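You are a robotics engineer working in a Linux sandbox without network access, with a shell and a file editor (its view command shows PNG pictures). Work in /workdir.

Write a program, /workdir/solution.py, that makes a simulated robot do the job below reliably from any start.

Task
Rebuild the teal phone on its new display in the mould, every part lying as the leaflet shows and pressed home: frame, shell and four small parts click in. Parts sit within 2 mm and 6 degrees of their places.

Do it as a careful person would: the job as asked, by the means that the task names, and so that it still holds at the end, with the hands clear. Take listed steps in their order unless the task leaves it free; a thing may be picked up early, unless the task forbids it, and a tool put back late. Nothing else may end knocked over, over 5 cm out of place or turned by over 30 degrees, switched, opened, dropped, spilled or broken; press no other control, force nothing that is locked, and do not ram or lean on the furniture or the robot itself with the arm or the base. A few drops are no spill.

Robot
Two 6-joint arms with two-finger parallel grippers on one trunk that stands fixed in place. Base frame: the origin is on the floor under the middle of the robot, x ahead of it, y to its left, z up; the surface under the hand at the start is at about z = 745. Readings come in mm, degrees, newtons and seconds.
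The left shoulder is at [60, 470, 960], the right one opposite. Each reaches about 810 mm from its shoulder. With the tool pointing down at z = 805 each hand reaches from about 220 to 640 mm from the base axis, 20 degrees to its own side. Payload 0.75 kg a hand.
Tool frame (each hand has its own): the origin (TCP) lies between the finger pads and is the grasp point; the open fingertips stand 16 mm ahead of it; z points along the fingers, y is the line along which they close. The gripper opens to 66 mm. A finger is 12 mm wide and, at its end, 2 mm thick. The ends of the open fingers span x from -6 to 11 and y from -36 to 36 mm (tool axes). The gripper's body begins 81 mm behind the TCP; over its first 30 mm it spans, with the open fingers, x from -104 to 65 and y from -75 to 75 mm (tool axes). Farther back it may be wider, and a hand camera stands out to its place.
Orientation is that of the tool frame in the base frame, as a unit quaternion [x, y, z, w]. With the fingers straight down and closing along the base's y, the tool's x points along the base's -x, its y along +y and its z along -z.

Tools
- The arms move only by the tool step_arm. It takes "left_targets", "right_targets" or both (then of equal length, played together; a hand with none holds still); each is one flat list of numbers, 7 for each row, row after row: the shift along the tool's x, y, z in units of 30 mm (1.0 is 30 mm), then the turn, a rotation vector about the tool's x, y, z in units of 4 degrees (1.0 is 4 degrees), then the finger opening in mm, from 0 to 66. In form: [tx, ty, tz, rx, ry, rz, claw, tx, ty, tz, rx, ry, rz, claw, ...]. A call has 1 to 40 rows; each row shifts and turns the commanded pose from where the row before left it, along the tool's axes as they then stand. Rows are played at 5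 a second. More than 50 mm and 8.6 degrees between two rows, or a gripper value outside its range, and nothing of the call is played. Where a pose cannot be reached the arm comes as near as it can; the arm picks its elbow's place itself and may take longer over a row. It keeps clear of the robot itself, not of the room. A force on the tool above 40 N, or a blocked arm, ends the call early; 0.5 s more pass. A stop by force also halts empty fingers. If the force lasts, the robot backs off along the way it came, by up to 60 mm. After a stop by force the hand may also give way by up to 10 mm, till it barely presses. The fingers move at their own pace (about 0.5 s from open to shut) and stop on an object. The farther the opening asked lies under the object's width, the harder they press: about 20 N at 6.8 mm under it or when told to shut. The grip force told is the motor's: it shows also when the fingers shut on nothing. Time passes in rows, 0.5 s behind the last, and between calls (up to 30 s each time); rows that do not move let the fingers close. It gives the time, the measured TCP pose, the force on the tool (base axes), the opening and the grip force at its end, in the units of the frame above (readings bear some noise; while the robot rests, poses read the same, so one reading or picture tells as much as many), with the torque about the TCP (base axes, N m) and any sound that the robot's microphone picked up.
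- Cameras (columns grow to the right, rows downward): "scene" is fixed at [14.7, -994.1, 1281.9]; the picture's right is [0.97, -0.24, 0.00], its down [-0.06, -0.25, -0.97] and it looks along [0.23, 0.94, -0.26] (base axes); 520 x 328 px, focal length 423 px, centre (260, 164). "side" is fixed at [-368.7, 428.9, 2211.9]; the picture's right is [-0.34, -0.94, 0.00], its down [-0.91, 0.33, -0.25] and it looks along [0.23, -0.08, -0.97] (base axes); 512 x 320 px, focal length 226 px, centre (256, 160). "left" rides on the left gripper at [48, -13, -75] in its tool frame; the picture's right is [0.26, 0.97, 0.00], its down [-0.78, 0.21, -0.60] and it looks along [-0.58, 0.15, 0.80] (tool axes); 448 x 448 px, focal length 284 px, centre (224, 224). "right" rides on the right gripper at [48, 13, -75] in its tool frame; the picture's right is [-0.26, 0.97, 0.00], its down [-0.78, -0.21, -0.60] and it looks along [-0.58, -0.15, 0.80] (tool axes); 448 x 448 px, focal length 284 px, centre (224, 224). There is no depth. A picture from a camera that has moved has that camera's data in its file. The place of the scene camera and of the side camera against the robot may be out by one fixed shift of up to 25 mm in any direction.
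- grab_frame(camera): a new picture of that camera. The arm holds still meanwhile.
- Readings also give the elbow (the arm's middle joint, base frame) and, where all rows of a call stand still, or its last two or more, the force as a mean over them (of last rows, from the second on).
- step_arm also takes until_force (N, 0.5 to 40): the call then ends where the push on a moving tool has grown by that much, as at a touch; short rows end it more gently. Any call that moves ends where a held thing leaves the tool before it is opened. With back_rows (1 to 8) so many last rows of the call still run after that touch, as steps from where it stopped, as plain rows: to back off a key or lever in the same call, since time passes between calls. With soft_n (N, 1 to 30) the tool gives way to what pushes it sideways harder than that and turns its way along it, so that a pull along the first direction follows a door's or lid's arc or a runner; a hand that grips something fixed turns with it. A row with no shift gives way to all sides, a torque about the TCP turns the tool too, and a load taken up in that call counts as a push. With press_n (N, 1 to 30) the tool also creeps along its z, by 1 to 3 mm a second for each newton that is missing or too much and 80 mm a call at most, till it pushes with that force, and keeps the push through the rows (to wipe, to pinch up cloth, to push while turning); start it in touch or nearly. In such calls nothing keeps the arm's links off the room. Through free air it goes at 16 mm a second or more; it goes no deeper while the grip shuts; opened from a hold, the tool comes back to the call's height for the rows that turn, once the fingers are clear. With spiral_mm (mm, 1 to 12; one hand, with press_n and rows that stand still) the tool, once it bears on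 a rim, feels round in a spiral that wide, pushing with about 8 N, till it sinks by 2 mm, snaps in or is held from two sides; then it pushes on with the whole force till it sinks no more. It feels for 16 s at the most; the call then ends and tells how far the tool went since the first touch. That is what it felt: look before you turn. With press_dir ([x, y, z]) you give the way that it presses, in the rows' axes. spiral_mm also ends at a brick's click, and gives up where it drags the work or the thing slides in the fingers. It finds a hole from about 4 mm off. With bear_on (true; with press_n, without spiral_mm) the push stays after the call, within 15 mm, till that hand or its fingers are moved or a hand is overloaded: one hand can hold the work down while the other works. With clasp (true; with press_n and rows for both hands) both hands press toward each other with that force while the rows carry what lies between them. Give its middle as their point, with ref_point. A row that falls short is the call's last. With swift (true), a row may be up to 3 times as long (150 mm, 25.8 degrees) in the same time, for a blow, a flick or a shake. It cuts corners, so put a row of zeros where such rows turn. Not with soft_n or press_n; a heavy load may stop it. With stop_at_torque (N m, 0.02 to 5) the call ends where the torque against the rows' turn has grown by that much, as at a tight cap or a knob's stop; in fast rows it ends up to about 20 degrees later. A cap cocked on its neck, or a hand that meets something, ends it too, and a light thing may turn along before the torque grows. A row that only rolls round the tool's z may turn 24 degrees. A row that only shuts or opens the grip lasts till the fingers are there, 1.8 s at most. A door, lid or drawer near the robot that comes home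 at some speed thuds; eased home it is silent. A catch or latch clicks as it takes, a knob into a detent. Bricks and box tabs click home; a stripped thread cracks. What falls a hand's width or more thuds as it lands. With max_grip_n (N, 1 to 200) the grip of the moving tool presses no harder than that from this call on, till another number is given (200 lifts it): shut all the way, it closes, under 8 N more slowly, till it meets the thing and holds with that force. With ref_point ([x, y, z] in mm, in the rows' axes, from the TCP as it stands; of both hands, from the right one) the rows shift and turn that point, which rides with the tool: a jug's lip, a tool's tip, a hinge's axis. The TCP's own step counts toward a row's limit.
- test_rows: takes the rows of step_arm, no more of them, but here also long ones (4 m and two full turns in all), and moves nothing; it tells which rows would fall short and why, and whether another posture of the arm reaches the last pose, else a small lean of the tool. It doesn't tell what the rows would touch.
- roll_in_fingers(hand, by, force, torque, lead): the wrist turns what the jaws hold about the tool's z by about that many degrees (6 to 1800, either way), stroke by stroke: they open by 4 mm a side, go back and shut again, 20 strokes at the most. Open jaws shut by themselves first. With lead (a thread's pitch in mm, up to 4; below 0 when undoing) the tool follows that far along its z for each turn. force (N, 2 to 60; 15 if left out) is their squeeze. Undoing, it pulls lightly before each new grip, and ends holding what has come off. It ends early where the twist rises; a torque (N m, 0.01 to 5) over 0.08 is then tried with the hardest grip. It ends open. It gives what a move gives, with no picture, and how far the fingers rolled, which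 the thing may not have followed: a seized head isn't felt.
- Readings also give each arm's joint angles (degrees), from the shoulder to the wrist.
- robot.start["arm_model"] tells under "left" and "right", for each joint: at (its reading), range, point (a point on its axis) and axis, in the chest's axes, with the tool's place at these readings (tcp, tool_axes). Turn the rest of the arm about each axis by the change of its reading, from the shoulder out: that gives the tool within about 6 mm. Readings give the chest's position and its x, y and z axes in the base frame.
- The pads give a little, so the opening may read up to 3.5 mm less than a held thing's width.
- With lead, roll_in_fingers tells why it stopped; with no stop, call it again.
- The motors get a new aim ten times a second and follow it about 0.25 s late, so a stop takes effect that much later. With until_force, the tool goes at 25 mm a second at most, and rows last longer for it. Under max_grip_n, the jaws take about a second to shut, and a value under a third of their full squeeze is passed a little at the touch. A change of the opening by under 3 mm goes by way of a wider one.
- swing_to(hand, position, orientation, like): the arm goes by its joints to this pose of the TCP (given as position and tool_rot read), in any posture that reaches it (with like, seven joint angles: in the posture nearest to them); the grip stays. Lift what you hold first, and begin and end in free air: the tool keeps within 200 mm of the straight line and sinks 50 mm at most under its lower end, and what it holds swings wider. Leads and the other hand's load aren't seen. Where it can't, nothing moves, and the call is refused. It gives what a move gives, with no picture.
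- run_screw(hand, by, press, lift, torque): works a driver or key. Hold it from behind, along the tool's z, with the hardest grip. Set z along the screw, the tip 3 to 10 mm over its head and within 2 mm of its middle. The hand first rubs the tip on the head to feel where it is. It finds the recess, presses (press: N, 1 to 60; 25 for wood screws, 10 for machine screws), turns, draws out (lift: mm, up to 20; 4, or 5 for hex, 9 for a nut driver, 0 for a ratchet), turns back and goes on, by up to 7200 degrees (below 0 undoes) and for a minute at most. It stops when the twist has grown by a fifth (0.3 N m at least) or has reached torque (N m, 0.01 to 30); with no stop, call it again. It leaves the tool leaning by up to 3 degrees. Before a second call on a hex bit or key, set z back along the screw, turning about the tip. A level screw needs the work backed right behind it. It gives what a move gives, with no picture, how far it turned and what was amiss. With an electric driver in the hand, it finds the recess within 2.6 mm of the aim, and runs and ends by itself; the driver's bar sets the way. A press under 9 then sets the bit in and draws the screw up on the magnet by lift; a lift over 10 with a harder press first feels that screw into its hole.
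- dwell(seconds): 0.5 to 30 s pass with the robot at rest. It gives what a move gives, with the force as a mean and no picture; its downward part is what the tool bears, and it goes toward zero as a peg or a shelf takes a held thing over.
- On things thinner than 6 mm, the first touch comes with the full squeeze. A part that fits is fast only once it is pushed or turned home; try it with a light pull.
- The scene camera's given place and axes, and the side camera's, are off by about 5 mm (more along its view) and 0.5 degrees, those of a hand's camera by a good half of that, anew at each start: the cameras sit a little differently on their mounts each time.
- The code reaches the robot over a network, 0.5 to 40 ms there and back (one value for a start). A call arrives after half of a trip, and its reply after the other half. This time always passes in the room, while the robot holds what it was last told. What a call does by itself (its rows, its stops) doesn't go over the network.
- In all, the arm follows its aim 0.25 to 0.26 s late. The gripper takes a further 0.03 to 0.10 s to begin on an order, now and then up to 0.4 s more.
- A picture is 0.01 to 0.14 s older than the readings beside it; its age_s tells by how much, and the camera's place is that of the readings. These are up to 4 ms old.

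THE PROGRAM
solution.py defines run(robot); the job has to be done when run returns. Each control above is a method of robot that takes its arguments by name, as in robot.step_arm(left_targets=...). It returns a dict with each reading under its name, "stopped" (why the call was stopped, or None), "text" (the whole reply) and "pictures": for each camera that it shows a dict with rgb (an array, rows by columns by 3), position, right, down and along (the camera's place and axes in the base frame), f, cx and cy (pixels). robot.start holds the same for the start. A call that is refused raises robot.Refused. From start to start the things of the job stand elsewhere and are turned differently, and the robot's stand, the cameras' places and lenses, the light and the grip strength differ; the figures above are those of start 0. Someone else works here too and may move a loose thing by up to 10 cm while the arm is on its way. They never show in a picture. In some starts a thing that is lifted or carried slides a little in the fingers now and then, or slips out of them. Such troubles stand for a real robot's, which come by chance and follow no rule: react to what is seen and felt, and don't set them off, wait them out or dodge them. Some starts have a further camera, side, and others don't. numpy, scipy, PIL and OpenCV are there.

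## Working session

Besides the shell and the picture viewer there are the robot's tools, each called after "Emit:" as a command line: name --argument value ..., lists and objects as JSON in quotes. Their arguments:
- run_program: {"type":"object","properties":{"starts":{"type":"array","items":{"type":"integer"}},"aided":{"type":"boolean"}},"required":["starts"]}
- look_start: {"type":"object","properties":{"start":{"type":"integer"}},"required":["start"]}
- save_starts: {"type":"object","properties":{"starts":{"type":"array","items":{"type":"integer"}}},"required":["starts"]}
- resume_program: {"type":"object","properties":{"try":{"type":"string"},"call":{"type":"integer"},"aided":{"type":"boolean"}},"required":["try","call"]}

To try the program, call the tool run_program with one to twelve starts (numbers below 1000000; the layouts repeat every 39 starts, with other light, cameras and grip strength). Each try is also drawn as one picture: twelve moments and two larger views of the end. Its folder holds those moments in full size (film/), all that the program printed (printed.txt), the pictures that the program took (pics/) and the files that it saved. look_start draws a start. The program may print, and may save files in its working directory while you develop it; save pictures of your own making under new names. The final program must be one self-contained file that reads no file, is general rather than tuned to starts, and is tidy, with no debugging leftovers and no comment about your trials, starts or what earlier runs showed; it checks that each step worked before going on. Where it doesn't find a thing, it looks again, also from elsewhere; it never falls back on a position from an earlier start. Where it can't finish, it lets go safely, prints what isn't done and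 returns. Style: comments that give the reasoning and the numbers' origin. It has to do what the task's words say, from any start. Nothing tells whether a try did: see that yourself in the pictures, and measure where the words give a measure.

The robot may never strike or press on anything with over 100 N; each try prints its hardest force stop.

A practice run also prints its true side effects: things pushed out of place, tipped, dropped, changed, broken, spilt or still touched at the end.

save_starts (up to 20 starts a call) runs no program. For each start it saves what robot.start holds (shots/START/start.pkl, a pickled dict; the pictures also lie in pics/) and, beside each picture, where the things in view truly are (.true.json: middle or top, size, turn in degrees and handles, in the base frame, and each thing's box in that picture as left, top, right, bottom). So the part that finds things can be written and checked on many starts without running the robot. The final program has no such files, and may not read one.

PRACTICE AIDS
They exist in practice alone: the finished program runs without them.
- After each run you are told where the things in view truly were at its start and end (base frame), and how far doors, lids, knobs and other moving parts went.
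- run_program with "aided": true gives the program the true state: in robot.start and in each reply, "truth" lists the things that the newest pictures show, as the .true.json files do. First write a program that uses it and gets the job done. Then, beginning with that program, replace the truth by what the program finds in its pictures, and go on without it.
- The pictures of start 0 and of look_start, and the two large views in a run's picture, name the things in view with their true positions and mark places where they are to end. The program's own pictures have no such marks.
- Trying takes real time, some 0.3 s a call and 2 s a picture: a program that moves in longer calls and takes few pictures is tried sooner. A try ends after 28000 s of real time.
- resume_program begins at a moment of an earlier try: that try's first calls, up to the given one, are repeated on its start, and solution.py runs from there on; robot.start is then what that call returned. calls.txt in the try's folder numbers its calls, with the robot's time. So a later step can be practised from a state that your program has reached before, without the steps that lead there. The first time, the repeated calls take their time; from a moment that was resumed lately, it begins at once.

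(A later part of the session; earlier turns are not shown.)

```bash
cd /workdir; cat src/f_hand.py src/g_bench.py
```

```text
# ---------------------------------------------------------------- the hands

# A finger as the hand camera shows it: tool x, distance out from the finger's inner face, tool z.
FINGER_EDGES = np.array([[(14.61, 15.36, -15), (8.08, 2.78, 15.83)], [(8.38, 0.02, 15.83), (-1.53, 0.02, 15.91)],
                         [(-1.53, 0.02, 15.91), (-17.7, 4.44, -30)]])
FINGER_BODY = np.array([(8.4, 0, 15.9), (8.1, 2.8, 15.9), (-1.5, 0, 15.9), (-1.5, 2.8, 15.9),
                        (22.4, 6.6, -52), (22.4, 30.5, -52), (-25.7, 6.6, -52), (-25.7, 30.5, -52)])
TIP = np.array([3.4, 0, 15.9])  # midway between the fingertips' ends


def on_finger(points, side, opening):
    return (points + (0, opening / 2, 0)) * (1, side, 1)


class Hand(Arm):
    """An arm with its camera, and what it has learnt from its pictures.

    The readings are off by millimetres and degrees, mostly because each joint's zero is off. A Kalman filter
    follows these six errors together with the stations' places (x, y, z and yaw each). The waist's error is taken
    as nil, so each hand has places of its own."""

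    def __init__(self, robot, side):
        super().__init__(robot, side)
        self.mount = inv(self.pose) @ View(robot.start['pictures'][side]).told
        self.bias, self.place, self.unsure = np.zeros(6), {}, set()  # unsure: stations that must be sought anew
        self.doubt = spread(0, 0.6, 0.6, 2.5, 2.5, 4, *[0] * 4 * len(STATIONS))
        self.free = []  # the joints' lags and the upward force (their friction) at each step of a free descent
        self.local = np.eye(4)  # what the last picture showed beyond the joints' errors

    @property
    def tool(self):
        """Where the tool truly is."""
        return self.local @ self.forward(self.joints(self.pose) + self.bias)

    @property
    def tip(self):
        return carry(self.tool, TIP)

    def look(self):
        self.local = np.eye(4)
        reply = self.robot.grab_frame(camera=self.side)
        self.listen(reply)
        view = View(reply['pictures'][self.side], self.tool @ self.mount)
        for side in (-1, 1):
            view.hide(carry(self.tool, on_finger(FINGER_BODY, side, self.opening)))
        view.opening = self.grip
        return view

    def loosen(self, station, shift, yaw, height=0):
        """Allow for a station having moved by about so much."""
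        k = 6 + 4 * STATIONS.index(station)
        self.doubt[k:k + 4, k:k + 4] += spread(shift, shift, height, yaw)

    def fix(self, view, station, bodies):
        """Learn from a picture of a station, given as bodies in its own axes. Tells whether it was recognised."""
        pivot, place, k = pose(self.tip), self.place[station], 6 + 4 * STATIONS.index(station)
        effect = np.zeros((6, len(self.doubt)))  # how the station seems to move with each unknown
        effect[:, :6] = -self.gearing(self.joints(self.pose) + self.bias, self.tip)
        effect[:3, k:k + 3], effect[5, k + 3] = np.eye(3), 1
        effect[:3, k + 3] = np.cross((0, 0, np.pi / 180), self.tip - place[:3, 3])
        leeway = effect @ self.doubt @ effect.T + spread(0.3, 0.3, 0.3, 0.15, 0.15, 0.15)
        pixels = 2 * np.sqrt(np.trace(leeway[:3, :3])) * view.focal / (view.camera[2, 3] - TABLE) + 3
        reaches = [reach for reach in (16, 9) if reach < 1.5 * pixels] + [5, 2]
        fit = align([view], [(slabs, place @ at) for slabs, at in bodies], range(len(bodies)), pivot, leeway, reaches)
        seen = twist(inv(pivot) @ fit.motion @ pivot)
        log('fix', station, reaches[0], fit.share, fit.count, seen, 'sd', np.sqrt(np.diag(fit.doubt)))
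        view.entry.update(station=station, cam=inv(fit.motion @ place) @ view.camera, bodies=bodies, share=fit.share)
        if fit.share < 0.55 or fit.count < 12:
            return False
        gain = self.doubt @ effect.T @ np.linalg.inv(leeway)
        step, tool = gain @ seen, inv(fit.motion @ place) @ self.tool
        # Large steps are good only to first order, and the joints' errors change a little with posture.
        self.doubt += spread(*0.1 * step) - gain @ (leeway - fit.doubt) @ gain.T
        self.doubt[1:6, 1:6] += 0.01 ** 2 * np.eye(5)
        self.bias += step[:6]
        for name, change in zip(STATIONS, step[6:].reshape(-1, 4)):
            if name in self.place:
                self.place[name] = flat(*self.place[name][:3, 3] + change[:3], yaw_of(self.place[name]) + change[3])
        self.local = np.eye(4)
        self.local = self.place[station] @ tool @ inv(self.tool)
        view.camera = self.tool @ self.mount
        return True

    def calibrate(self, views):
        """Fit the camera's place on the hand to the fingers' outlines. Gives the share of them that it explains."""
        steps = np.linspace(0.12, 0.88, 12)[:, None, None]
        samples = (FINGER_EDGES[:, 0] * (1 - steps) + FINGER_EDGES[:, 1] * steps).reshape(-1, 3)
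        ahead = samples + 0.01 * np.tile(FINGER_EDGES[:, 1] - FINGER_EDGES[:, 0], (len(steps), 1))
        prior, change = np.diag(1 / np.square([3, 3, 3, 0.3, 0.3, 0.3])), np.zeros(6)
        for reach in (30, 20, 12, 6, 3, 3):
            slopes, found = [], []
            for view, side in ((view, side) for view in views for side in (-1, 1)):
                def pixels(points, extra=0):
                    return view.pixels(carry(inv(self.mount @ untwist(change + extra)), on_finger(points, side, view.opening)))
                at = pixels(samples)
                normals = (pixels(ahead) - at)[:, ::-1] * (-side, side)
                normals /= norm(normals, axis=1, keepdims=True)
                shift, strength = dark_edge(view.image, at, normals, reach)
                keep = (strength > 1.2) & np.all((at > 2) & (at < view.size - 3), 1)
                slopes.append(np.array([((pixels(samples, k) - at) * normals).sum(1) * 100 for k in np.eye(6) / 100]).T[keep])
                found.append(shift[keep])
            slopes, found, step = np.concatenate(slopes), np.concatenate(found), np.zeros(6)
            for width in np.geomspace(reach, max(reach / 8, 0.3), 8):
                weighted = slopes.T / (1 + ((found - slopes @ step) / width) ** 2) / width ** 2
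                step = np.linalg.solve(weighted @ slopes + prior, weighted @ found - prior @ change)
            change += step
        share = np.sum(np.abs(found - slopes @ step) < 0.5) / (2 * len(views) * len(samples))
        if share > 0.75:
            self.mount = self.mount @ untwist(change)
        return share

    def lag(self):
        """How far each joint trails its command."""
        return self.joints(self.command) - self.joints(self.pose)

    def aim(self, goal):
        """The command that brings the tool to goal if the joints trail their commands as they do now."""
        return self.forward(self.joints(inv(self.local) @ goal) - self.bias + self.lag())

    def move(self, goal, pace=45, rest=0, **options):
        rows = self.line(self.aim(goal), pace)
        self.play(rows + rows[-1:] * rest, **options)

    def travel(self, goal, clear=TABLE + 110, pace=45, **options):
        """Go to a pose far off, keeping the fingertips at least this high on the way."""
        start, end = self.command, self.aim(goal)
        rows = []
        for stop in (flat(z=max(0, clear - self.tip[2])) @ start, flat(z=max(0, clear - carry(goal, TIP)[2])) @ end, end):
            if norm(twist(inv(self.command) @ stop)) > 1e-6:
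                rows += self.line(stop, pace)
                self.command = stop
        self.command = start
        rows += [end]
        for k in range(0, len(rows), 40):
            self.play(rows[k:k + 40], **options)

    def fingers(self, opening, force=200):
        self.grip = float(np.clip(opening, 0, 66))
        self.play([self.command], max_grip_n=force)

    def bearings(self, point):
        """Level directions at a point, inward and sideways, and how far the tool goes each way for a mm of descent.

        On this slant shoulder, elbow and waist all keep turning one way, so none of them sticks. Going inward
        at twice the rate, the shoulder would stand still."""
        outward, reach = self.outward(point), norm((point - self.shoulder)[:2])
        elbow_alone = np.tan(np.arccos(min(reach / (norm(UPPER_ARM) + FOREARM), 0.97)))
        return np.array([-outward, self.mirror * np.cross((0, 0, 1), outward)]), np.array([min(0.3, elbow_alone / 2), 0.2])

    def slant(self, point):
        ways, rates = self.bearings(point)
        return rates @ ways - (0, 0, 1)

    def above(self, goal, height):
        return flat(*-height * self.slant(goal[:3, 3])) @ goal

    def edge_down(self, drop, aside):
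        """One short step down, and as nearly so far aside as no joint has to turn back for."""
        ways, rates = self.bearings(self.tip)
        self.swing(flat(*np.clip(ways @ aside, 0, 2.2 * drop * rates) @ ways - (0, 0, drop)) @ self.command)

    def run_in(self, goal, height):
        """Come down from some 15 mm higher to this height over goal, which takes up the slack in the joints."""
        self.swing(self.aim(self.above(goal, height + 7)))
        self.swing(self.aim(self.above(goal, height)))
        self.free = [np.r_[self.lag(), self.force[2]]]

    def bearing(self):
        """How hard the hand bears on something. Friction alone reads as about 2.4 N on the way down."""
        return self.force[2] - np.clip(np.median(self.free, 0)[6], 2, 3.5)

    def creep(self, goal, height=0, slanting=True):
        """Come down towards goal, to this height over it or until something bears or clicks. Gives the height left."""
        target, clicks = carry(goal, TIP), self.clicks
        slant = self.slant(goal[:3, 3]) if slanting else np.array([0, 0, -1])
        for _ in range(25):
            left = self.tip[2] - target[2]
            if left < height + 0.35 or self.bearing() > 2.5 or self.clicks != clicks:
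                break
            if slanting and left > 2:
                self.free.append(np.r_[self.lag(), self.force[2]])
            drop = np.clip(0.55 * (left - height), 0.9, 4)
            self.edge_down(drop, drop * slant + 0.7 * (target - left * slant - self.tip))
        return self.tip[2] - target[2]

    def push(self, down, aside=(0, 0)):
        """Make the fingertips push with this much more force, downward and along the table."""
        gearing = self.gearing(self.joints(self.pose), carry(self.pose, TIP))[:3]
        torques = np.r_[aside, -down] @ gearing * 180 / np.pi / 1000
        self.swing(self.forward(self.joints(self.command) + torques / STIFFNESS))

    def relax(self):
        """After a descent, take every joint's command back to the middle of its stiction: no push is left."""
        lags = np.median(self.free[-4:], 0)[:6] - STICTION * (self.mirror, 1, 1, 0, -1, self.mirror)
        self.swing(self.forward(self.joints(self.pose) + lags))

    def rise(self, height):
        """Go up from the relaxed state. The first millimetres are by shoulder and wrist alone, which is straightest."""
        start, step = self.tip[2], np.array([0, -0.4, 0, 0, 0.35, 0])
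        joints = self.joints(self.command) - STICTION * (0, 1, 0, 0, 0, 0)
        for count in range(1, 5):
            self.swing(self.forward(joints + step * count))
            if self.tip[2] > start + 4:
                break
        self.swing(flat(z=start + height - self.tip[2]) @ self.forward(self.joints(self.command) - STICTION * (0, 0, 1, 0, 0, 0)))

    def vantage(self, point, distance):
        """A tool pose that shows point in the free part of the picture, leaning outward as far as reach demands."""
        outward = self.outward(point)
        ray = self.mount[:3, :3] @ (0, -0.2, 1)
        for lean in range(0, 60, 5):
            axes = turn((0, 0, np.degrees(np.arctan2(outward[1], outward[0])))) @ turn((0, -lean, 0)) @ DOWN
            tool = pose(point - axes @ (self.mount[:3, 3] + distance * ray / norm(ray)), axes)
            if self.spare(tool) > 35:
                break
        return tool


# ---------------------------------------------------------------- what is where

LYING = spread(1.5, 1.5, 0.02, 0.02, 0.02, 5)  # leeway of a part that lies flat where it is expected
PROPPED = spread(1.5, 1.5, 1.5, 6, 6, 5)  # and of one that may lean on something
NAMES = dict(panels='panel rest', modules='module rest', mould='mould', display='display', frame='mid frame',
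             vib='vibration motor', selfie='selfie camera', ear='earpiece', main='main board', shield='shield lid',
             cam='main camera', charge='charging board', speaker='loudspeaker', jack='headphone jack', batt='battery',
             shell='shell', glass='camera glass')


def corners(part, place):
    rings = [lifted(outline(*slab.plan)[0], z) for slab in SHAPES[part] for z in (slab.z0, slab.z1)]
    return carry(place, np.concatenate(rings))


def radius(thing):
    return norm(SHAPES[thing][0].plan[2:4]) / 2


class Bench:
    """Which parts lie on or by each station, posed in its axes; and how the hands find them."""

    def __init__(self):
        self.parts = {station: {part: flat(*at, PEDESTAL) for part, at in parts.items()}
                      for station, parts in WAITING.items()}

    def station_of(self, part):
        return next((station for station in STATIONS if part in self.parts[station]), None)

    def bodies(self, station, without=None):
        lying = [(SHAPES[part], at) for part, at in self.parts[station].items() if part != without]
        return [(SHAPES[station], np.eye(4))] + lying + [(SHAPES['posts'], np.eye(4))] * (station == 'mould')

    def sight(self, hand, station, near, half):
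        """Seek a station in a new picture, within half of a point. Tells whether it was found."""
        view, bodies = hand.look(), self.bodies(station)
        yaws = np.arange(-180, 0 if station == 'mould' else 180, 8)  # the bare mould looks the same both ways round
        place, score = search(view, bodies, near, 0.7 * PEDESTAL, radius(station) + 12, half, yaws, 3)
        log('sight', station, score, place[:3, 3], yaw_of(place))
        if score < 0.4:
            return False
        hand.loosen(station, 15, 6, 0 if station in hand.place else 3)
        hand.place[station] = flat(*place[:2, 3], hand.place.get(station, place)[2, 3], yaw_of(place))
        return hand.fix(view, station, bodies)

    def locate(self, hand, station, spot):
        """Look over a spot, and then round about it, until the station is found; then look again from right over it."""
        hand.grip = 66 if hand.held is None else hand.grip
        for aside in ((0, 0), (-60, 100), (-60, -100), (100, 0), (0, 0)):
            near = np.r_[np.add(spot, aside), TABLE]
            hand.travel(hand.vantage(near, 330))
            if self.sight(hand, station, near, 220):
                hand.travel(hand.vantage(hand.place[station][:3, 3], 250))
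                if hand.fix(hand.look(), station, self.bodies(station)):
                    hand.unsure.discard(station)
                    return
        raise Trouble(f'the {NAMES[station]} was not found')

    def watch(self, hand, station, held=None, without=None, needed=True):
        """Take a picture at a station and learn from it. Gives the view, its camera posed in the station's axes.

        held: the part in the fingers; without: a part that may not be where it was; needed: the station must show."""
        view = hand.look()
        fingers = view.hidden.copy()
        if held:
            view.hide(corners(held, hand.tool @ hand.held))
        if without:
            view.hide(corners(without, hand.place[station] @ self.parts[station][without]))
        hand.loosen(station, 0.2, 0.1)
        if not hand.fix(view, station, self.bodies(station)) and needed:
            hand.unsure.add(station)
            raise Trouble(f'the {NAMES[station]} is not where it was')
        view.hidden, view.camera = fingers, inv(hand.place[station]) @ view.camera
        return view

    def measure(self, views, station, part, at, leeway, reaches=(7, 3, 2)):
        """Fit one part, expected at this pose in a station's axes, in pictures. Gives its pose and the fit."""
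        bodies = self.bodies(station, part)
        fit = align(views, bodies + [(SHAPES[part], at)], [len(bodies)], at, leeway, reaches)
        log('measure', part, fit.share, fit.count, twist(inv(at) @ fit.motion @ at))
        return fit.motion @ at, fit

    def follow_phone(self, view):
        """The phone has some play between the mould's posts: measure where it now lies."""
        lying = self.parts['mould']
        fit = align([view], self.bodies('mould'), range(1, len(lying) + 1), np.eye(4), spread(0.3, 0.3, 0.02, 0.02, 0.02, 0.2), (2, 2))
        log('phone', fit.share, twist(fit.motion))
        if fit.share > 0.6:
            lying.update({part: fit.motion @ at for part, at in lying.items()})

    def seek(self, hand, part, near):
        """Find a part that has gone astray near a point."""
        hand.grip = 66
        for aside, distance in (((0, 0), 170), ((0, 0), 300), ((-40, 50), 200), ((-40, -50), 200)):
            hand.travel(hand.vantage(np.r_[near[:2] + aside, TABLE], distance))
            hand.look().entry['tag'] = 'stray'
        raise Stuck(f'the {NAMES[part]} was not found')
```

```bash
cd /workdir; cat src/h_job.py src/z_dev.py; cat lg.sh sh.py ph.py
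```

```text
# ---------------------------------------------------------------- the job

# The steps in the leaflet's order.
# host, at: what a part lies on, and where. yaw: 0 or 180 grips across its width, 90 along its length.
# depth: how far the fingertips stay over its underside (enough to clear the pockets' 1.1 mm rims, where it is thick enough).
# lead: the height over its place at which it meets its guides. stop: the height down to which it goes freely while held.
Step = namedtuple('Step', 'part host at yaw depth lead stop clicks')
STEPS = [Step('display', 'mould', (0, 0, 23), 0, -1.4, 4.5, 0, False),
         Step('frame', 'display', (0, 0, 2.05), 0, -0.9, 3.5, 1.3, True),
         Step('vib', 'frame', (-55.4, 18.6, 1.2), 180, 1.8, 1.1, 0, False),
         Step('selfie', 'frame', (-55.4, -15, 1.5), 180, 1.7, 1.1, 0, False),
         Step('ear', 'frame', (-55.4, 2.05, 1), 90, 1.7, 1.1, 0, False),
         Step('main', 'frame', (-34.35, 0, 1), 180, -0.6, 3.5, 2, False),
         Step('shield', 'main', (-3, -9, 1.25), 180, 0.5, 1.8, 1.3, True),
         Step('cam', 'main', (-5.1, 14.05, 1.1), 90, 1.4, 0.8, 0, True),
         Step('charge', 'frame', (49.55, 2.1, 1.3), 0, -0.7, 3.2, 2, False),
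         Step('speaker', 'frame', (49.7, -18.5, 1.4), 90, 2, 1.1, 0, True),
         Step('jack', 'frame', (52.3, 20.05, 1.3), 0, 2, 1.1, 0, False),
         Step('batt', 'frame', (8.55, 0, 1.5), 0, 2, 1.1, 0, False),
         Step('shell', 'frame', (0, 0, 1.5), 0, 2, 3, 1, True),
         Step('glass', 'shell', (-39.5, 14, 6.55), 180, 1.1, 0.8, 0, True)]

# Neither hand reaches both the module rest and the mould where they stand, so both are slid here for the work.
WORK = dict(mould=flat(285, -45, TABLE, -90), modules=flat(440, -280, TABLE, -90))
EXPECTED = dict(panels=(500, 340), mould=(530, 120), modules=(500, -130))  # where to look first


def gripping(place, yaw, height=0, lean=0):
    """The tool's pose with its fingertips at this height over a place."""
    return place @ flat(z=height, yaw=yaw) @ pose(axes=turn((0, lean, 0)) @ DOWN) @ pose(-TIP)


def level(place):
    return flat(*place[:3, 3], yaw_of(place))


def width(step):
    return SHAPES[step.part][0].plan[2 if step.yaw % 180 else 3]


class Job:
    def __init__(self, robot):
        self.bench, self.left, self.right = Bench(), Hand(robot, 'left'), Hand(robot, 'right')
        self.busy, self.home, self.done = None, {}, []

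    def use(self, hand):
        """Only one hand is over the work at a time; the other waits far to its own side."""
        if self.busy not in (hand, None):
            self.busy.travel(pose((330, -420 * self.busy.mirror, 950), DOWN))
        self.busy = hand
        return hand

    def prepare(self):
        for hand in (self.left, self.right):
            for x, y in ((350, 400), (430, 330), (330, 250)):
                hand.swing(pose((x, -y * hand.mirror, 950), DOWN))
                views = []
                for opening in (40, 66):
                    hand.fingers(opening)
                    views.append(hand.look())
                if hand.calibrate(views) > 0.75:
                    break
        for station, hand in (('panels', self.left), ('mould', self.left), ('modules', self.right)):
            self.bench.locate(self.use(hand), station, EXPECTED[station])
            self.home[station] = hand.place[station]
        self.slide(self.right, 'modules', WORK['modules'])
        self.slide(self.left, 'mould', WORK['mould'])
        self.right.place['mould'] = self.left.place['mould']
        self.right.loosen('mould', 15, 6, 3)
        self.right.unsure.add('mould')

    def slide(self, hand, station, goal):
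        """Slide a station over the table: a rest by the fingertips' friction on a bare spot, the heavier mould gripped."""
        if station != 'mould':
            handle, yaw, span = ((48, -52, 4.3), 90, 0) if station == 'modules' else ((0, -45, 4.1), 90, 0)
        elif 'display' in self.done:
            handle, yaw, span = (0, 0, 23), 0, 59
        else:
            handle, yaw, span = (-20, 0, 17.5), 0, 44

        def tool(place, lean):
            return gripping(place @ flat(*handle), yaw, 0, lean)

        start = self.use(hand).place[station]
        goal = flat(*goal[:2, 3], start[2, 3], yaw_of(goal))
        lean = max(range(-40, 41, 5), key=lambda a: min(30, *(hand.spare(tool(p, a)) for p in (start, goal))) - abs(a) / 10)
        hand.grip = opening = min(span + 14, 66) if span else 30
        hand.travel(hand.above(tool(start, lean), 40))
        self.bench.watch(hand, station)
        start = hand.place[station]
        hand.run_in(tool(start, lean), 20)
        left = hand.creep(tool(start, lean), 0 if span else -3)
        hand.relax()
        lag = hand.lag()
        if span:
            hand.fingers(0)
        log('slide', station, lean, left, hand.opening)
        end, press = tool(goal, lean), 2 if span else 4
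        hand.play([hand.command] * 2, press_n=press)
        hand.move(flat(z=hand.tool[2, 3] - end[2, 3]) @ end, 10, 8, press_n=press)
        for _ in range(3):
            miss = (end - hand.tool)[:3, 3] * (1, 1, 0)
            log('slid', twist(inv(end) @ hand.tool), hand.force, hand.opening)
            if norm(miss) < 12:
                break
            further = flat(*0.8 * miss) @ hand.command
            hand.play(hand.line(further, 5) + [further] * 10, press_n=press)
        hand.swing(hand.forward(hand.joints(hand.pose) + lag))  # the arm is wound up by some 30 mm: unwind it first
        hand.fingers(opening)
        hand.rise(40)
        self.bench.locate(hand, station, goal[:2, 3])
        log('now', station, hand.place[station][:3, 3], yaw_of(hand.place[station]), hand.bias)

    def seat(self, step):
        """A part's place in the mould's axes."""
        return self.bench.parts['mould'].get(step.host, np.eye(4)) @ flat(*step.at)

    def pick(self, hand, step):
        bench, part = self.bench, step.part
        station = bench.station_of(part)
        lying = bench.parts[station]

        def goal():
            return gripping(level(hand.place[station] @ lying[part]), step.yaw, step.depth)

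        def check(**how):
            at, fit = bench.measure([bench.watch(hand, station, **how)], station, part, lying[part], LYING)
            if fit.share < 0.45:
                self.last_seen = (hand.place[station] @ lying.pop(part))[:3, 3]
                raise Trouble('it is not where it was')
            lying[part] = at

        hand.grip = min(66, width(step) + (6 if station == 'mould' else 12))
        hand.travel(hand.above(goal(), 32), TABLE + 45, max_grip_n=200)
        check(without=part)
        hand.run_in(goal(), 14)
        check()
        left = hand.creep(goal(), 0.15)
        hand.relax()
        log('at part', part, twist(inv(goal()) @ hand.tool), left)
        hand.fingers(0, 8)
        if not -2.5 < hand.opening - width(step) < 1.5:
            hand.fingers(width(step) + 8)
            hand.rise(30)
            raise Trouble('the fingers did not close on it')
        bench.watch(hand, station, without=part, needed=False)
        # The fingers centre and square the part; only its place along them and its pitch are as it lay.
        nominal = inv(gripping(np.eye(4), step.yaw, step.depth))
        x, _, z, _, pitch, _ = twist(inv(hand.tool) @ hand.place[station] @ lying.pop(part) @ inv(pose(axes=nominal[:3, :3])))
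        hand.held, hand.span = pose((x, 0, z), turn((0, pitch, 0)) @ nominal[:3, :3]), hand.opening
        log('gripped', hand.opening - width(step), twist(hand.held @ inv(nominal)))
        before = hand.tip
        hand.rise(28)
        log('risen', hand.tip - before)

    def check_grip(self, hand, step):
        """Take a picture at the mould, and see how the held part sits in the fingers."""
        view = self.bench.watch(hand, 'mould', held=step.part)
        tool = inv(hand.place['mould']) @ hand.tool
        axes = np.kron(np.eye(2), hand.held[:3, :3].T)
        for slid in (spread(0.4, 0.1, 0.2, 0.3, 1, 0.3), spread(3, 0.1, 2, 0.3, 8, 0.3)):
            at, fit = self.bench.measure([view], 'mould', step.part, tool @ hand.held, axes @ slid @ axes.T)
            if fit.share > 0.5:
                hand.held = inv(tool) @ at
                break

    def put(self, hand, step):
        def goal(height=0):
            return flat(z=height) @ hand.place['mould'] @ self.seat(step) @ inv(hand.held)

        def miss():
            return (inv(hand.place['mould'] @ self.seat(step)) @ hand.tool @ hand.held)[:3, 3]

        def is_in():
            return self.clicks() > clicks or miss()[2] < step.stop + 0.45

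        clicks = self.clicks()
        hand.travel(hand.above(goal(step.lead), 32), TABLE + 45, 25)
        for tries_left in (3, 2, 1, 0):
            self.check_grip(hand, step)
            hand.run_in(goal(step.lead), 14)
            self.check_grip(hand, step)
            hand.creep(goal(step.lead))
            log('at lead', step.part, miss(), hand.bearing())
            if self.clicks() == clicks:
                hand.creep(goal(), -1, False)
            log('down', miss(), hand.bearing())
            for _ in range(7):
                way = (goal() - hand.tool)[:2, 3]
                if is_in() or norm(way) < 0.25:
                    break
                hand.push(0, 0.45 * way / norm(way))
                log('  coax', miss(), hand.bearing())
            for _ in range(4 if step.clicks else 1):
                if self.clicks() == clicks:
                    hand.push(1.5)
                    log('  push', miss(), hand.bearing())
            hand.relax()
            log('relaxed', miss(), hand.bearing())
            self.check_grip(hand, step)
            log('seen', miss())
            if self.clicks() > clicks or np.abs(miss()[:2]).max() < 0.9 and miss()[2] < step.lead + 1 or not tries_left:
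                break
            hand.rise(28)
        hand.held = None
        hand.fingers(width(step) + 6.5)
        self.bench.parts['mould'][step.part] = self.seat(step)
        before = hand.tip
        hand.rise(22)
        log('risen', hand.tip - before)

    def clicks(self):
        return self.left.clicks + self.right.clicks

    def inspect(self, hand, step):
        """Measure a part in the mould from two opposite sides. Gives how far its corners lie beside and over their places."""
        lying, views = self.bench.parts['mould'], []
        hand.grip = 66
        for yaw in (step.yaw, step.yaw - 180):
            hand.travel(gripping(hand.place['mould'] @ self.seat(step), yaw, 22 + radius(step.part) / 2) @ flat(x=12), TABLE + 45)
            views.append(self.bench.watch(hand, 'mould', without=step.part))
        lying.pop(step.part)
        if lying:
            self.bench.follow_phone(views[-1])
        at, fit = self.bench.measure(views, 'mould', step.part, self.seat(step), PROPPED)
        if fit.share < 0.5:
            self.last_seen = (hand.place['mould'] @ at)[:3, 3]
            raise Trouble('it is not in its place')
        lying[step.part] = at
        off = corners(step.part, inv(self.seat(step)) @ at) - corners(step.part, np.eye(4))
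        log('INSPECT', step.part, fit.share, twist(inv(self.seat(step)) @ at), np.abs(off[:, :2]).max(), off[:, 2].max())
        return np.abs(off[:, :2]).max(), off[:, 2].max()

    def press(self, hand, step, clicks):
        """Press on a part's middle with the shut fingertips until so many clips hold. Too much force springs a clip again."""
        top = max(slab.z1 for slab in SHAPES[step.part] if not slab.wall and norm(slab.plan[:2]) < 1)
        goal = gripping(level(hand.place['mould'] @ self.bench.parts['mould'][step.part]), step.yaw - 180, top)
        hand.travel(hand.above(goal, 28), TABLE + 45)
        hand.fingers(0)
        hand.run_in(goal, 10)
        hand.creep(goal, -3)
        log('touch', step.part, hand.tip - carry(goal, TIP), hand.bearing())
        for _ in range(8 if radius(step.part) > 50 else 4):
            if self.clicks() < clicks:
                hand.push(1.5)
                log('  press', hand.tip - carry(goal, TIP), hand.bearing())
        hand.relax()
        hand.rise(22)

    def fit(self, step):
        """Do one step of the leaflet, and see that it is done."""
        bench, part = self.bench, step.part
        hand = self.use(self.left if part in WAITING['panels'] else self.right)
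        clicks = self.clicks() + step.clicks
        for _ in range(6):
            try:
                for station in sorted(hand.unsure):
                    bench.locate(hand, station, hand.place[station][:2, 3])
                if hand.held is None:
                    if not bench.station_of(part):
                        bench.seek(hand, part, self.last_seen)
                    self.reach_for(hand, step)
                    self.pick(hand, step)
                self.put(hand, step)
                aside, high = self.inspect(hand, step)
                for _ in range(3):
                    if self.clicks() < clicks and aside < 1.5:
                        self.press(hand, step, clicks)
                        aside, high = self.inspect(hand, step)
                if self.clicks() >= clicks and (step.clicks or aside < 1.2 and high < 1.0):
                    bench.parts['mould'][part] = flat(*bench.parts['mould'][part][:2, 3], self.seat(step)[2, 3], yaw_of(bench.parts['mould'][part]))
                    self.done.append(part)
                    return
                log('AGAIN', part)
            except Trouble as trouble:
                log('TROUBLE', part, trouble)
                if 'slipped' in str(trouble):
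                    self.last_seen = hand.tip
                hand.swing(flat(z=max(15, TABLE + 70 - hand.tip[2])) @ hand.pose)
        raise Stuck(f'the {NAMES[part]} could not be fitted')

    def reach_for(self, hand, step):
        """Get ready to fetch a part: pull its rest nearer if need be, and look at the mould, which a panel will hide."""
        station = self.bench.station_of(step.part)
        lying = hand.place[station] @ self.bench.parts[station][step.part]
        short = 45 - hand.spare(gripping(level(lying), step.yaw, 30))
        if short > 5 and station == 'panels':
            self.slide(hand, station, flat(*-(short + 15) * hand.outward(lying[:3, 3])) @ hand.place[station])
        if step.part in ('display', 'shell', 'glass'):
            hand.travel(hand.above(gripping(hand.place['mould'] @ self.seat(step), step.yaw), 60), TABLE + 80)
            self.bench.watch(hand, 'mould')

    def tidy(self):
        for station, hand in (('panels', self.left), ('mould', self.left), ('modules', self.right)):
            if norm((hand.place[station] - self.home[station])[:2, 3]) > 20:
                self.slide(hand, station, self.home[station])
        self.use(None)
import pickle,time
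LOG=[];HANDS={}
def fmt(a):
    if isinstance(a,np.ndarray):return '['+' '.join(f'{x:.2f}' if abs(x)<10 else f'{x:.1f}' for x in a.ravel())+']'
    return f'{a:.2f}' if isinstance(a,(float,np.floating)) else str(a)
CALLS=[0,0.]
def log(*a):
    s=f'{CALLS[0]} {CALLS[1]:.0f}s '+' '.join(fmt(x) for x in a);LOG.append(dict(k='log',s=s))
    with open('log.txt','a') as f:f.write(s+'\n')
_note=Arm.note
def note(self,reply):
    _note(self,reply)
    if reply is self.robot.start and not hasattr(self,'command'):return
    CALLS[0]+=1;CALLS[1]=reply['t']
    extra=[l for l in reply['text'].split('\n') if not l.startswith(('t:','picture','left_','right_','chest ','left joints','right joints'))]
    if extra or reply.get('stopped'):log('TEXT',extra,reply.get('stopped'))
    LOG.append(dict(k='arm',n=CALLS[0],t=reply['t'],h=self.side,pose=self.pose,tool=self.tool,cmd=self.command,F=self.force,M=np.array(reply[self.side+'_torque']),q=reply[self.side+'_joint angles'],op=self.opening,grip=self.grip,ff=reply[self.side+'_finger_force']))
Arm.note=note
_look=Hand.look
def look(self):
    v=_look(self);CALLS[0]+=1
    v.entry=dict(k='pic',n=CALLS[0],h=self.side,pic=dict(rgb=np.rint(v.image**2-12).astype(np.uint8),f=v.focal,cx=224,cy=224,position=v.told[:3,3],right=v.told[:3,0],down=v.told[:3,1],along=v.told[:3,2]),cam=v.camera,hidden=np.packbits(v.hidden),tool=self.tool,pose=self.pose,mount=self.mount,op=self.opening,tag='')
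    LOG.append(v.entry);return v
Hand.look=look
def dump():pickle.dump(LOG,open('log.pkl','wb'))

def save(job,name):
    rb=job.left.robot;st={}
    for h in(job.left,job.right):st[h.side]={k:v for k,v in h.__dict__.items() if k!='robot'}
    st['job']={k:v for k,v in job.__dict__.items() if k not in('left','right','bench')};st['parts']=job.bench.parts;st['calls']=list(CALLS)
    pickle.dump(st,open(f'state_{name}.pkl','wb'));log('SAVED',name)
def restore(robot,path):
    st=pickle.load(open(path,'rb'));job=Job.__new__(Job);job.__dict__.update(st['job']);job.bench=Bench();job.bench.parts=st['parts'];CALLS[:]=st['calls']
    for side in('left','right'):
        h=Hand.__new__(Hand);h.__dict__.update(st[side]);h.robot=robot;setattr(job,side,h)
    return job
def dump():
    names={id(v):k for k,v in SHAPES.items()}
    for e in LOG:
        if 'bodies' in e:e['bodies']=[(names.get(id(s),s),p) for s,p in e['bodies']]
    pickle.dump(LOG,open('log.pkl','wb'))
#!/bin/sh
# lg.sh RUN pattern
grep -E "$2" runs/$1/log.txt | sed -E 's/^([0-9]+) [0-9]+s /\1 /; s/(\.[0-9])[0-9]/\1/g; s/the right tool went since the first touch//; s/\] None/]/' | cut -c1-${3:-130}
# usage: sh.py run scale cols crop(x0,y0,x1,y1|-) overlay(0/1) calls...   (negative = from the end)
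from dev import *
def load(run):return pickle.load(open(f'runs/{run}/log.pkl','rb'))
def viewof(e):
    v=View(e['pic'],e['cam']);v.hidden=np.unpackbits(e['hidden']).reshape(448,448);return v
def bod(e):return [(SHAPES[s] if isinstance(s,str) else s,p) for s,p in e['bodies']]
if __name__=='__main__':
    P=[e for e in load(sys.argv[1]) if e['k']=='pic'];sc=float(sys.argv[2]);cr=[0,0,448,448] if sys.argv[4]=='-' else [int(x) for x in sys.argv[4].split(',')]
    ims=[]
    for a in sys.argv[6:]:
        a=int(a);e=P[a] if a<0 else min(P,key=lambda e:abs(e['n']-a));v=viewof(e)
        im=overlay(v,bod(e),sc=sc) if sys.argv[5]=='1' and 'bodies' in e else cv2.resize(rgb(v.image),None,fx=sc,fy=sc,interpolation=cv2.INTER_CUBIC if sc>=1 else cv2.INTER_AREA)
        ims.append(label(im[int(cr[1]*sc):int(cr[3]*sc),int(cr[0]*sc):int(cr[2]*sc)].copy(),str(e['n'])))
    mont(ims,int(sys.argv[3]))
# ph.py run scale cols x0,x1,y0,y1 z calls... : pictures rectified onto the plane z of the station's frame (grid each 10 mm as ticks)
from sh import *
def rect(e,box,z,sc):
    v=viewof(e);x0,x1,y0,y1=box
    X,Y=np.meshgrid(np.arange(x0,x1,1/sc),np.arange(y1,y0,-1/sc));P=np.stack([X,Y,np.full(X.shape,z)],-1)
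    im=cv2.remap(e['pic']['rgb'][...,::-1].copy(),v.project(P).astype(np.float32),None,cv2.INTER_CUBIC)
    im=np.clip(255*(im/255.)**.7,0,255).astype(np.uint8)
    for x in range(int(np.ceil(x0/5)*5),int(x1),5):
        u=int((x-x0)*sc);cv2.line(im,(u,im.shape[0]),(u,im.shape[0]-(10 if x%10==0 else 5)),(0,255,255),1)
        if x%10==0:cv2.putText(im,str(x),(u-10,im.shape[0]-12),0,.35,(0,255,255),1)
    for y in range(int(np.ceil(y0/5)*5),int(y1),5):
        w=int((y1-y)*sc);cv2.line(im,(0,w),(10 if y%10==0 else 5,w),(0,255,255),1)
        if y%10==0:cv2.putText(im,str(y),(11,w+4),0,.35,(0,255,255),1)
    return im
if __name__=='__main__':
    P=[e for e in load(sys.argv[1]) if e['k']=='pic'];box=[float(x) for x in sys.argv[4].split(',')]
    mont([label(rect(e,box,float(sys.argv[5]),float(sys.argv[2])),'   '+str(e['n'])) for a in sys.argv[6:] for e in[min(P,key=lambda e:abs(e['n']-int(a)))]],int(sys.argv[3]))
```

Emit:
run_program --starts '[0,2,12,26,29,31]'

```text
start 0: the program ran to its end; ended at 434 s after 430 calls; force stops 0; side effects: none; picture: runs/027_start0/film.png
truly, at the start (base frame, mm): small display middle [418.0, 302.0, 759.0], turned -89.0 degrees; earpiece middle [405.0, -158.0, 760.0], turned -66.0 degrees; selfie camera middle [424.0, -200.0, 760.0], turned -66.0 degrees; vibration motor middle [387.0, -116.0, 760.0], turned -66.0 degrees; main board middle [511.0, -67.0, 759.0], turned -66.0 degrees; charging board middle [534.0, -118.0, 760.0], turned -66.0 degrees; headphone jack middle [445.0, -247.0, 760.0], turned -66.0 degrees; slim battery middle [564.0, -185.0, 760.0], turned -66.0 degrees; mid frame middle [508.0, 303.0, 760.0], turned -89.0 degrees; main camera middle [438.0, -93.0, 760.0], turned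 -66.0 degrees; shield lid middle [459.0, -141.0, 759.0], turned -66.0 degrees; loudspeaker middle [481.0, -190.0, 760.0], turned -66.0 degrees; teal phone shell middle [598.0, 305.0, 762.0], turned -89.0 degrees; camera glass middle [502.0, -237.0, 759.0], turned -66.0 degrees; module rest middle [490.0, -155.0, 751.0], turned -66.0 degrees; panel rest middle [508.0, 303.0, 751.0], turned -89.0 degrees
truly, at the end (base frame, mm): small display middle [282.0, -49.0, 768.0], turned -88.0 degrees; main board middle [474.0, -190.0, 759.0], turned -80.0 degrees; charging board middle [483.0, -245.0, 760.0], turned -80.0 degrees; headphone jack middle [364.0, -348.0, 760.0], turned -80.0 degrees; slim battery middle [495.0, -318.0, 760.0], turned -80.0 degrees; mid frame middle [282.0, -49.0, 771.0], turned -88.0 degrees; main camera middle [396.0, -197.0, 760.0], turned -80.0 degrees; shield lid middle [405.0, -248.0, 759.0], turned -80.0 degrees; loudspeaker middle [414.0, -301.0, 760.0], turned -80.0 degrees; teal phone shell middle [598.0, 305.0, 762.0], turned -89.0 degrees; module rest middle [430.0, -270.0, 751.0], turned -80.0 degrees; display mould middle [282.0, -49.0, 758.0], turned -88.0 degrees; panel rest middle [508.0, 303.0, 751.0], turned -89.0 degrees; phone leaflet middle [813.0, 3.0, 878.0], turned -87.0 degrees

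start 2: the program ran to its end; ended at 307 s after 319 calls; force stops 0; side effects: none; picture: runs/027_start2/film.png
truly, at the start (base frame, mm): small display middle [404.0, 367.0, 759.0], turned -100.0 degrees; earpiece middle [425.0, -142.0, 760.0], turned -83.0 degrees; selfie camera middle [431.0, -187.0, 760.0], turned -83.0 degrees; vibration motor middle [420.0, -96.0, 760.0], turned -83.0 degrees; main board middle [554.0, -86.0, 759.0], turned -83.0 degrees; charging board middle [560.0, -141.0, 760.0], turned -83.0 degrees; headphone jack middle [437.0, -239.0, 760.0], turned -83.0 degrees; slim battery middle [569.0, -215.0, 760.0], turned -83.0 degrees; mid frame middle [493.0, 351.0, 760.0], turned -100.0 degrees; main camera middle [475.0, -89.0, 760.0], turned -83.0 degrees; shield lid middle [482.0, -141.0, 759.0], turned -83.0 degrees; loudspeaker middle [488.0, -194.0, 760.0], turned -83.0 degrees; teal phone shell middle [581.0, 334.0, 762.0], turned -100.0 degrees; module rest middle [507.0, -164.0, 751.0], turned -83.0 degrees; display mould middle [510.0, 105.0, 758.0], turned -90.0 degrees; panel rest middle [493.0, 351.0, 751.0], turned -100.0 degrees
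truly, at the end (base frame, mm): small display middle [280.0, -51.0, 768.0], turned -88.0 degrees; selfie camera middle [263.0, 6.0, 773.0], turned -89.0 degrees; vibration motor middle [297.0, 5.0, 772.0], turned -88.0 degrees; main board middle [503.0, -195.0, 759.0], turned -88.0 degrees; charging board middle [505.0, -251.0, 760.0], turned -88.0 degrees; slim battery middle [508.0, -325.0, 760.0], turned -88.0 degrees; mid frame middle [280.0, -51.0, 771.0], turned -88.0 degrees; shield lid middle [427.0, -244.0, 759.0], turned -88.0 degrees; loudspeaker middle [429.0, -298.0, 760.0], turned -88.0 degrees; teal phone shell middle [581.0, 334.0, 762.0], turned -100.0 degrees; display mould middle [280.0, -51.0, 758.0], turned -88.0 degrees; panel rest middle [493.0, 351.0, 751.0], turned -100.0 degrees; module rest middle [450.0, -269.0, 751.0], turned -88.0 degrees

start 12: the program ran to its end; ended at 112 s after 99 calls; force stops 0; side effects: none; picture: runs/027_start12/film.png
truly, at the start (base frame, mm): small display middle [391.0, 335.0, 759.0], turned -68.0 degrees; main board middle [612.0, -63.0, 759.0], turned -88.0 degrees; slim battery middle [616.0, -193.0, 760.0], turned -88.0 degrees; mid frame middle [475.0, 368.0, 760.0], turned -68.0 degrees; teal phone shell middle [559.0, 401.0, 762.0], turned -68.0 degrees; panel rest middle [475.0, 368.0, 751.0], turned -68.0 degrees; display mould middle [510.0, 105.0, 758.0], turned -90.0 degrees; red phone middle [650.0, -675.0, 785.0], turned -90.0 degrees; yellow phone middle [650.0, -765.0, 785.0], turned -90.0 degrees
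truly, at the end (base frame, mm): small display middle [363.0, 199.0, 749.0], turned -76.0 degrees; earpiece middle [366.0, -251.0, 760.0], turned -89.0 degrees; selfie camera middle [366.0, -297.0, 760.0], turned -89.0 degrees; vibration motor middle [365.0, -205.0, 760.0], turned -89.0 degrees; main board middle [499.0, -209.0, 759.0], turned -89.0 degrees; charging board middle [500.0, -265.0, 760.0], turned -89.0 degrees; headphone jack middle [367.0, -349.0, 760.0], turned -89.0 degrees; slim battery middle [501.0, -339.0, 760.0], turned -89.0 degrees; mid frame middle [475.0, 368.0, 760.0], turned -68.0 degrees; main camera middle [421.0, -204.0, 760.0], turned -89.0 degrees; shield lid middle [422.0, -256.0, 759.0], turned -89.0 degrees; loudspeaker middle [423.0, -310.0, 760.0], turned -89.0 degrees; teal phone shell middle [559.0, 401.0, 762.0], turned -68.0 degrees; camera glass middle [423.0, -362.0, 759.0], turned -89.0 degrees; display mould middle [293.0, -43.0, 758.0], turned -86.0 degrees; module rest middle [444.0, -282.0, 751.0], turned -89.0 degrees

start 26: the program crashed; ended at 67 s after 60 calls; force stops 0; side effects: ph mould is still touched; picture: runs/027_start26/film.png
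truly, at the start (base frame, mm): small display middle [418.0, 362.0, 759.0], turned -67.0 degrees; earpiece middle [415.0, -91.0, 760.0], turned -68.0 degrees; selfie camera middle [432.0, -134.0, 760.0], turned -68.0 degrees; vibration motor middle [398.0, -49.0, 760.0], turned -68.0 degrees; main board middle [524.0, -4.0, 759.0], turned -68.0 degrees; charging board middle [545.0, -56.0, 760.0], turned -68.0 degrees; slim battery middle [573.0, -124.0, 760.0], turned -68.0 degrees; mid frame middle [500.0, 397.0, 760.0], turned -67.0 degrees; main camera middle [450.0, -28.0, 760.0], turned -68.0 degrees; shield lid middle [469.0, -76.0, 759.0], turned -68.0 degrees; loudspeaker middle [490.0, -126.0, 760.0], turned -68.0 degrees; teal phone shell middle [583.0, 433.0, 762.0], turned -67.0 degrees; camera glass middle [509.0, -174.0, 759.0], turned -68.0 degrees; panel rest middle [500.0, 397.0, 751.0], turned -67.0 degrees; module rest middle [499.0, -92.0, 751.0], turned -68.0 degrees; display mould middle [610.0, 155.0, 758.0], turned -90.0 degrees
truly, at the end (base frame, mm): small display middle [418.0, 362.0, 759.0], turned -67.0 degrees; earpiece middle [350.0, -255.0, 760.0], turned -80.0 degrees; selfie camera middle [358.0, -301.0, 760.0], turned -80.0 degrees; main board middle [475.0, -193.0, 759.0], turned -80.0 degrees; charging board middle [484.0, -248.0, 760.0], turned -80.0 degrees; headphone jack middle [367.0, -352.0, 760.0], turned -80.0 degrees; slim battery middle [497.0, -321.0, 760.0], turned -80.0 degrees; mid frame middle [500.0, 397.0, 760.0], turned -67.0 degrees; shield lid middle [406.0, -251.0, 759.0], turned -80.0 degrees; teal phone shell middle [583.0, 433.0, 762.0], turned -67.0 degrees; camera glass middle [424.0, -356.0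, 759.0], turned -80.0 degrees; display mould middle [610.0, 155.0, 758.0], turned -90.0 degrees; phone leaflet middle [827.0, 254.0, 878.0], turned -86.0 degrees; panel rest middle [500.0, 397.0, 751.0], turned -67.0 degrees; module rest middle [432.0, -273.0, 751.0], turned -80.0 degrees
Traceback (most recent call last):
  File "solution.py", line 1184, in run
    J=Job(robot);J.prepare()
                 ~~~~~~~~~^^
  File "solution.py", line 910, in prepare
    self.slide(self.left, 'mould', WORK['mould'])
    ~~~~~~~~~~^^^^^^^^^^^^^^^^^^^^^^^^^^^^^^^^^^^
  File "solution.py", line 943, in slide
    hand.move(flat(z=hand.tool[2, 3] - end[2, 3]) @ end, 10, 8, press_n=press)
    ~~~~~~~~~^^^^^^^^^^^^^^^^^^^^^^^^^^^^^^^^^^^^^^^^^^^^^^^^^^^^^^^^^^^^^^^^^
  File "solution.py", line 649, in move
    self.play(rows + rows[-1:] * rest, **options)
    ~~~~~~~~~^^^^^^^^^^^^^^^^^^^^^^^^^^^^^^^^^^^^
  File "solution.py", line 150, in play
    self.moved(self.robot.step_arm(**{self.side + '_targets': [float(x) for x in rows]}, **options))
               ~~~~~~~~~~~~~~~~~~~^^^^^^^^^^^^^^^^^^^^^^^^^^^^^^^^^^^^^^^^^^^^^^^^^^^^^^^^^^^^^^^^^
Refused: targets must be a list of 7 to 280 entries

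start 29: the program ran to its end; ended at 155 s after 138 calls; force stops 0; side effects: none; picture: runs/027_start29/film.png
truly, at the start (base frame, mm): small display middle [343.0, 434.0, 759.0], turned -106.0 degrees; earpiece middle [393.0, -98.0, 760.0], turned -76.0 degrees; selfie camera middle [405.0, -143.0, 760.0], turned -76.0 degrees; vibration motor middle [382.0, -54.0, 760.0], turned -76.0 degrees; main board middle [513.0, -26.0, 759.0], turned -76.0 degrees; charging board middle [527.0, -80.0, 760.0], turned -76.0 degrees; headphone jack middle [418.0, -193.0, 760.0], turned -76.0 degrees; slim battery middle [545.0, -152.0, 760.0], turned -76.0 degrees; mid frame middle [429.0, 409.0, 760.0], turned -106.0 degrees; main camera middle [436.0, -40.0, 760.0], turned -76.0 degrees; shield lid middle [449.0, -90.0, 759.0], turned -76.0 degrees; loudspeaker middle [462.0, -142.0, 760.0], turned -76.0 degrees; teal phone shell middle [516.0, 384.0, 762.0], turned -106.0 degrees; module rest middle [477.0, -110.0, 751.0], turned -76.0 degrees; display mould middle [510.0, 155.0, 758.0], turned -90.0 degrees; panel rest middle [429.0, 409.0, 751.0], turned -106.0 degrees
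truly, at the end (base frame, mm): small display middle [291.0, -47.0, 768.0], turned -88.0 degrees; earpiece middle [354.0, -238.0, 760.0], turned -83.0 degrees; selfie camera middle [360.0, -284.0, 760.0], turned -83.0 degrees; main board middle [482.0, -182.0, 759.0], turned -83.0 degrees; charging board middle [489.0, -237.0, 760.0], turned -83.0 degrees; headphone jack middle [366.0, -335.0, 760.0], turned -83.0 degrees; slim battery middle [498.0, -311.0, 760.0], turned -83.0 degrees; mid frame middle [396.0, 291.0, 750.0], turned -98.0 degrees; shield lid middle [410.0, -237.0, 759.0], turned -83.0 degrees; loudspeaker middle [417.0, -291.0, 760.0], turned -83.0 degrees; teal phone shell middle [516.0, 384.0, 762.0], turned -106.0 degrees; camera glass middle [423.0, -342.0, 759.0], turned -83.0 degrees; display mould middle [291.0, -47.0, 758.0], turned -88.0 degrees; panel rest middle [429.0, 409.0, 751.0], turned -106.0 degrees; module rest middle [435.0, -260.0, 751.0], turned -83.0 degrees; red phone middle [650.0, -625.0, 785.0], turned -90.0 degrees

start 31: the program ran to its end; ended at 115 s after 100 calls; force stops 0; side effects: none; picture: runs/027_start31/film.png
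truly, at the start (base frame, mm): small display middle [468.0, 397.0, 759.0], turned -115.0 degrees; main board middle [620.0, -91.0, 759.0], turned -109.0 degrees; slim battery middle [578.0, -214.0, 760.0], turned -109.0 degrees; mid frame middle [549.0, 359.0, 760.0], turned -115.0 degrees; teal phone shell middle [631.0, 321.0, 762.0], turned -115.0 degrees; red phone middle [650.0, -675.0, 785.0], turned -90.0 degrees; yellow phone middle [650.0, -765.0, 785.0], turned -90.0 degrees; display mould middle [510.0, 105.0, 758.0], turned -90.0 degrees
truly, at the end (base frame, mm): small display middle [353.0, 101.0, 754.0], turned -96.0 degrees; earpiece middle [374.0, -239.0, 760.0], turned -90.0 degrees; selfie camera middle [373.0, -285.0, 760.0], turned -90.0 degrees; vibration motor middle [374.0, -193.0, 760.0], turned -90.0 degrees; main board middle [508.0, -200.0, 759.0], turned -90.0 degrees; charging board middle [507.0, -256.0, 760.0], turned -90.0 degrees; headphone jack middle [373.0, -337.0, 760.0], turned -90.0 degrees; slim battery middle [507.0, -330.0, 760.0], turned -90.0 degrees; mid frame middle [549.0, 359.0, 760.0], turned -115.0 degrees; main camera middle [430.0, -194.0, 760.0], turned -90.0 degrees; shield lid middle [429.0, -246.0, 759.0], turned -90.0 degrees; loudspeaker middle [429.0, -300.0, 760.0], turned -90.0 degrees; teal phone shell middle [631.0, 321.0, 762.0], turned -115.0 degrees; camera glass middle [429.0, -352.0, 759.0], turned -90.0 degrees; display mould middle [287.0, -40.0, 758.0], turned -89.0 degrees; module rest middle [451.0, -272.0, 751.0], turned -90.0 degrees
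```

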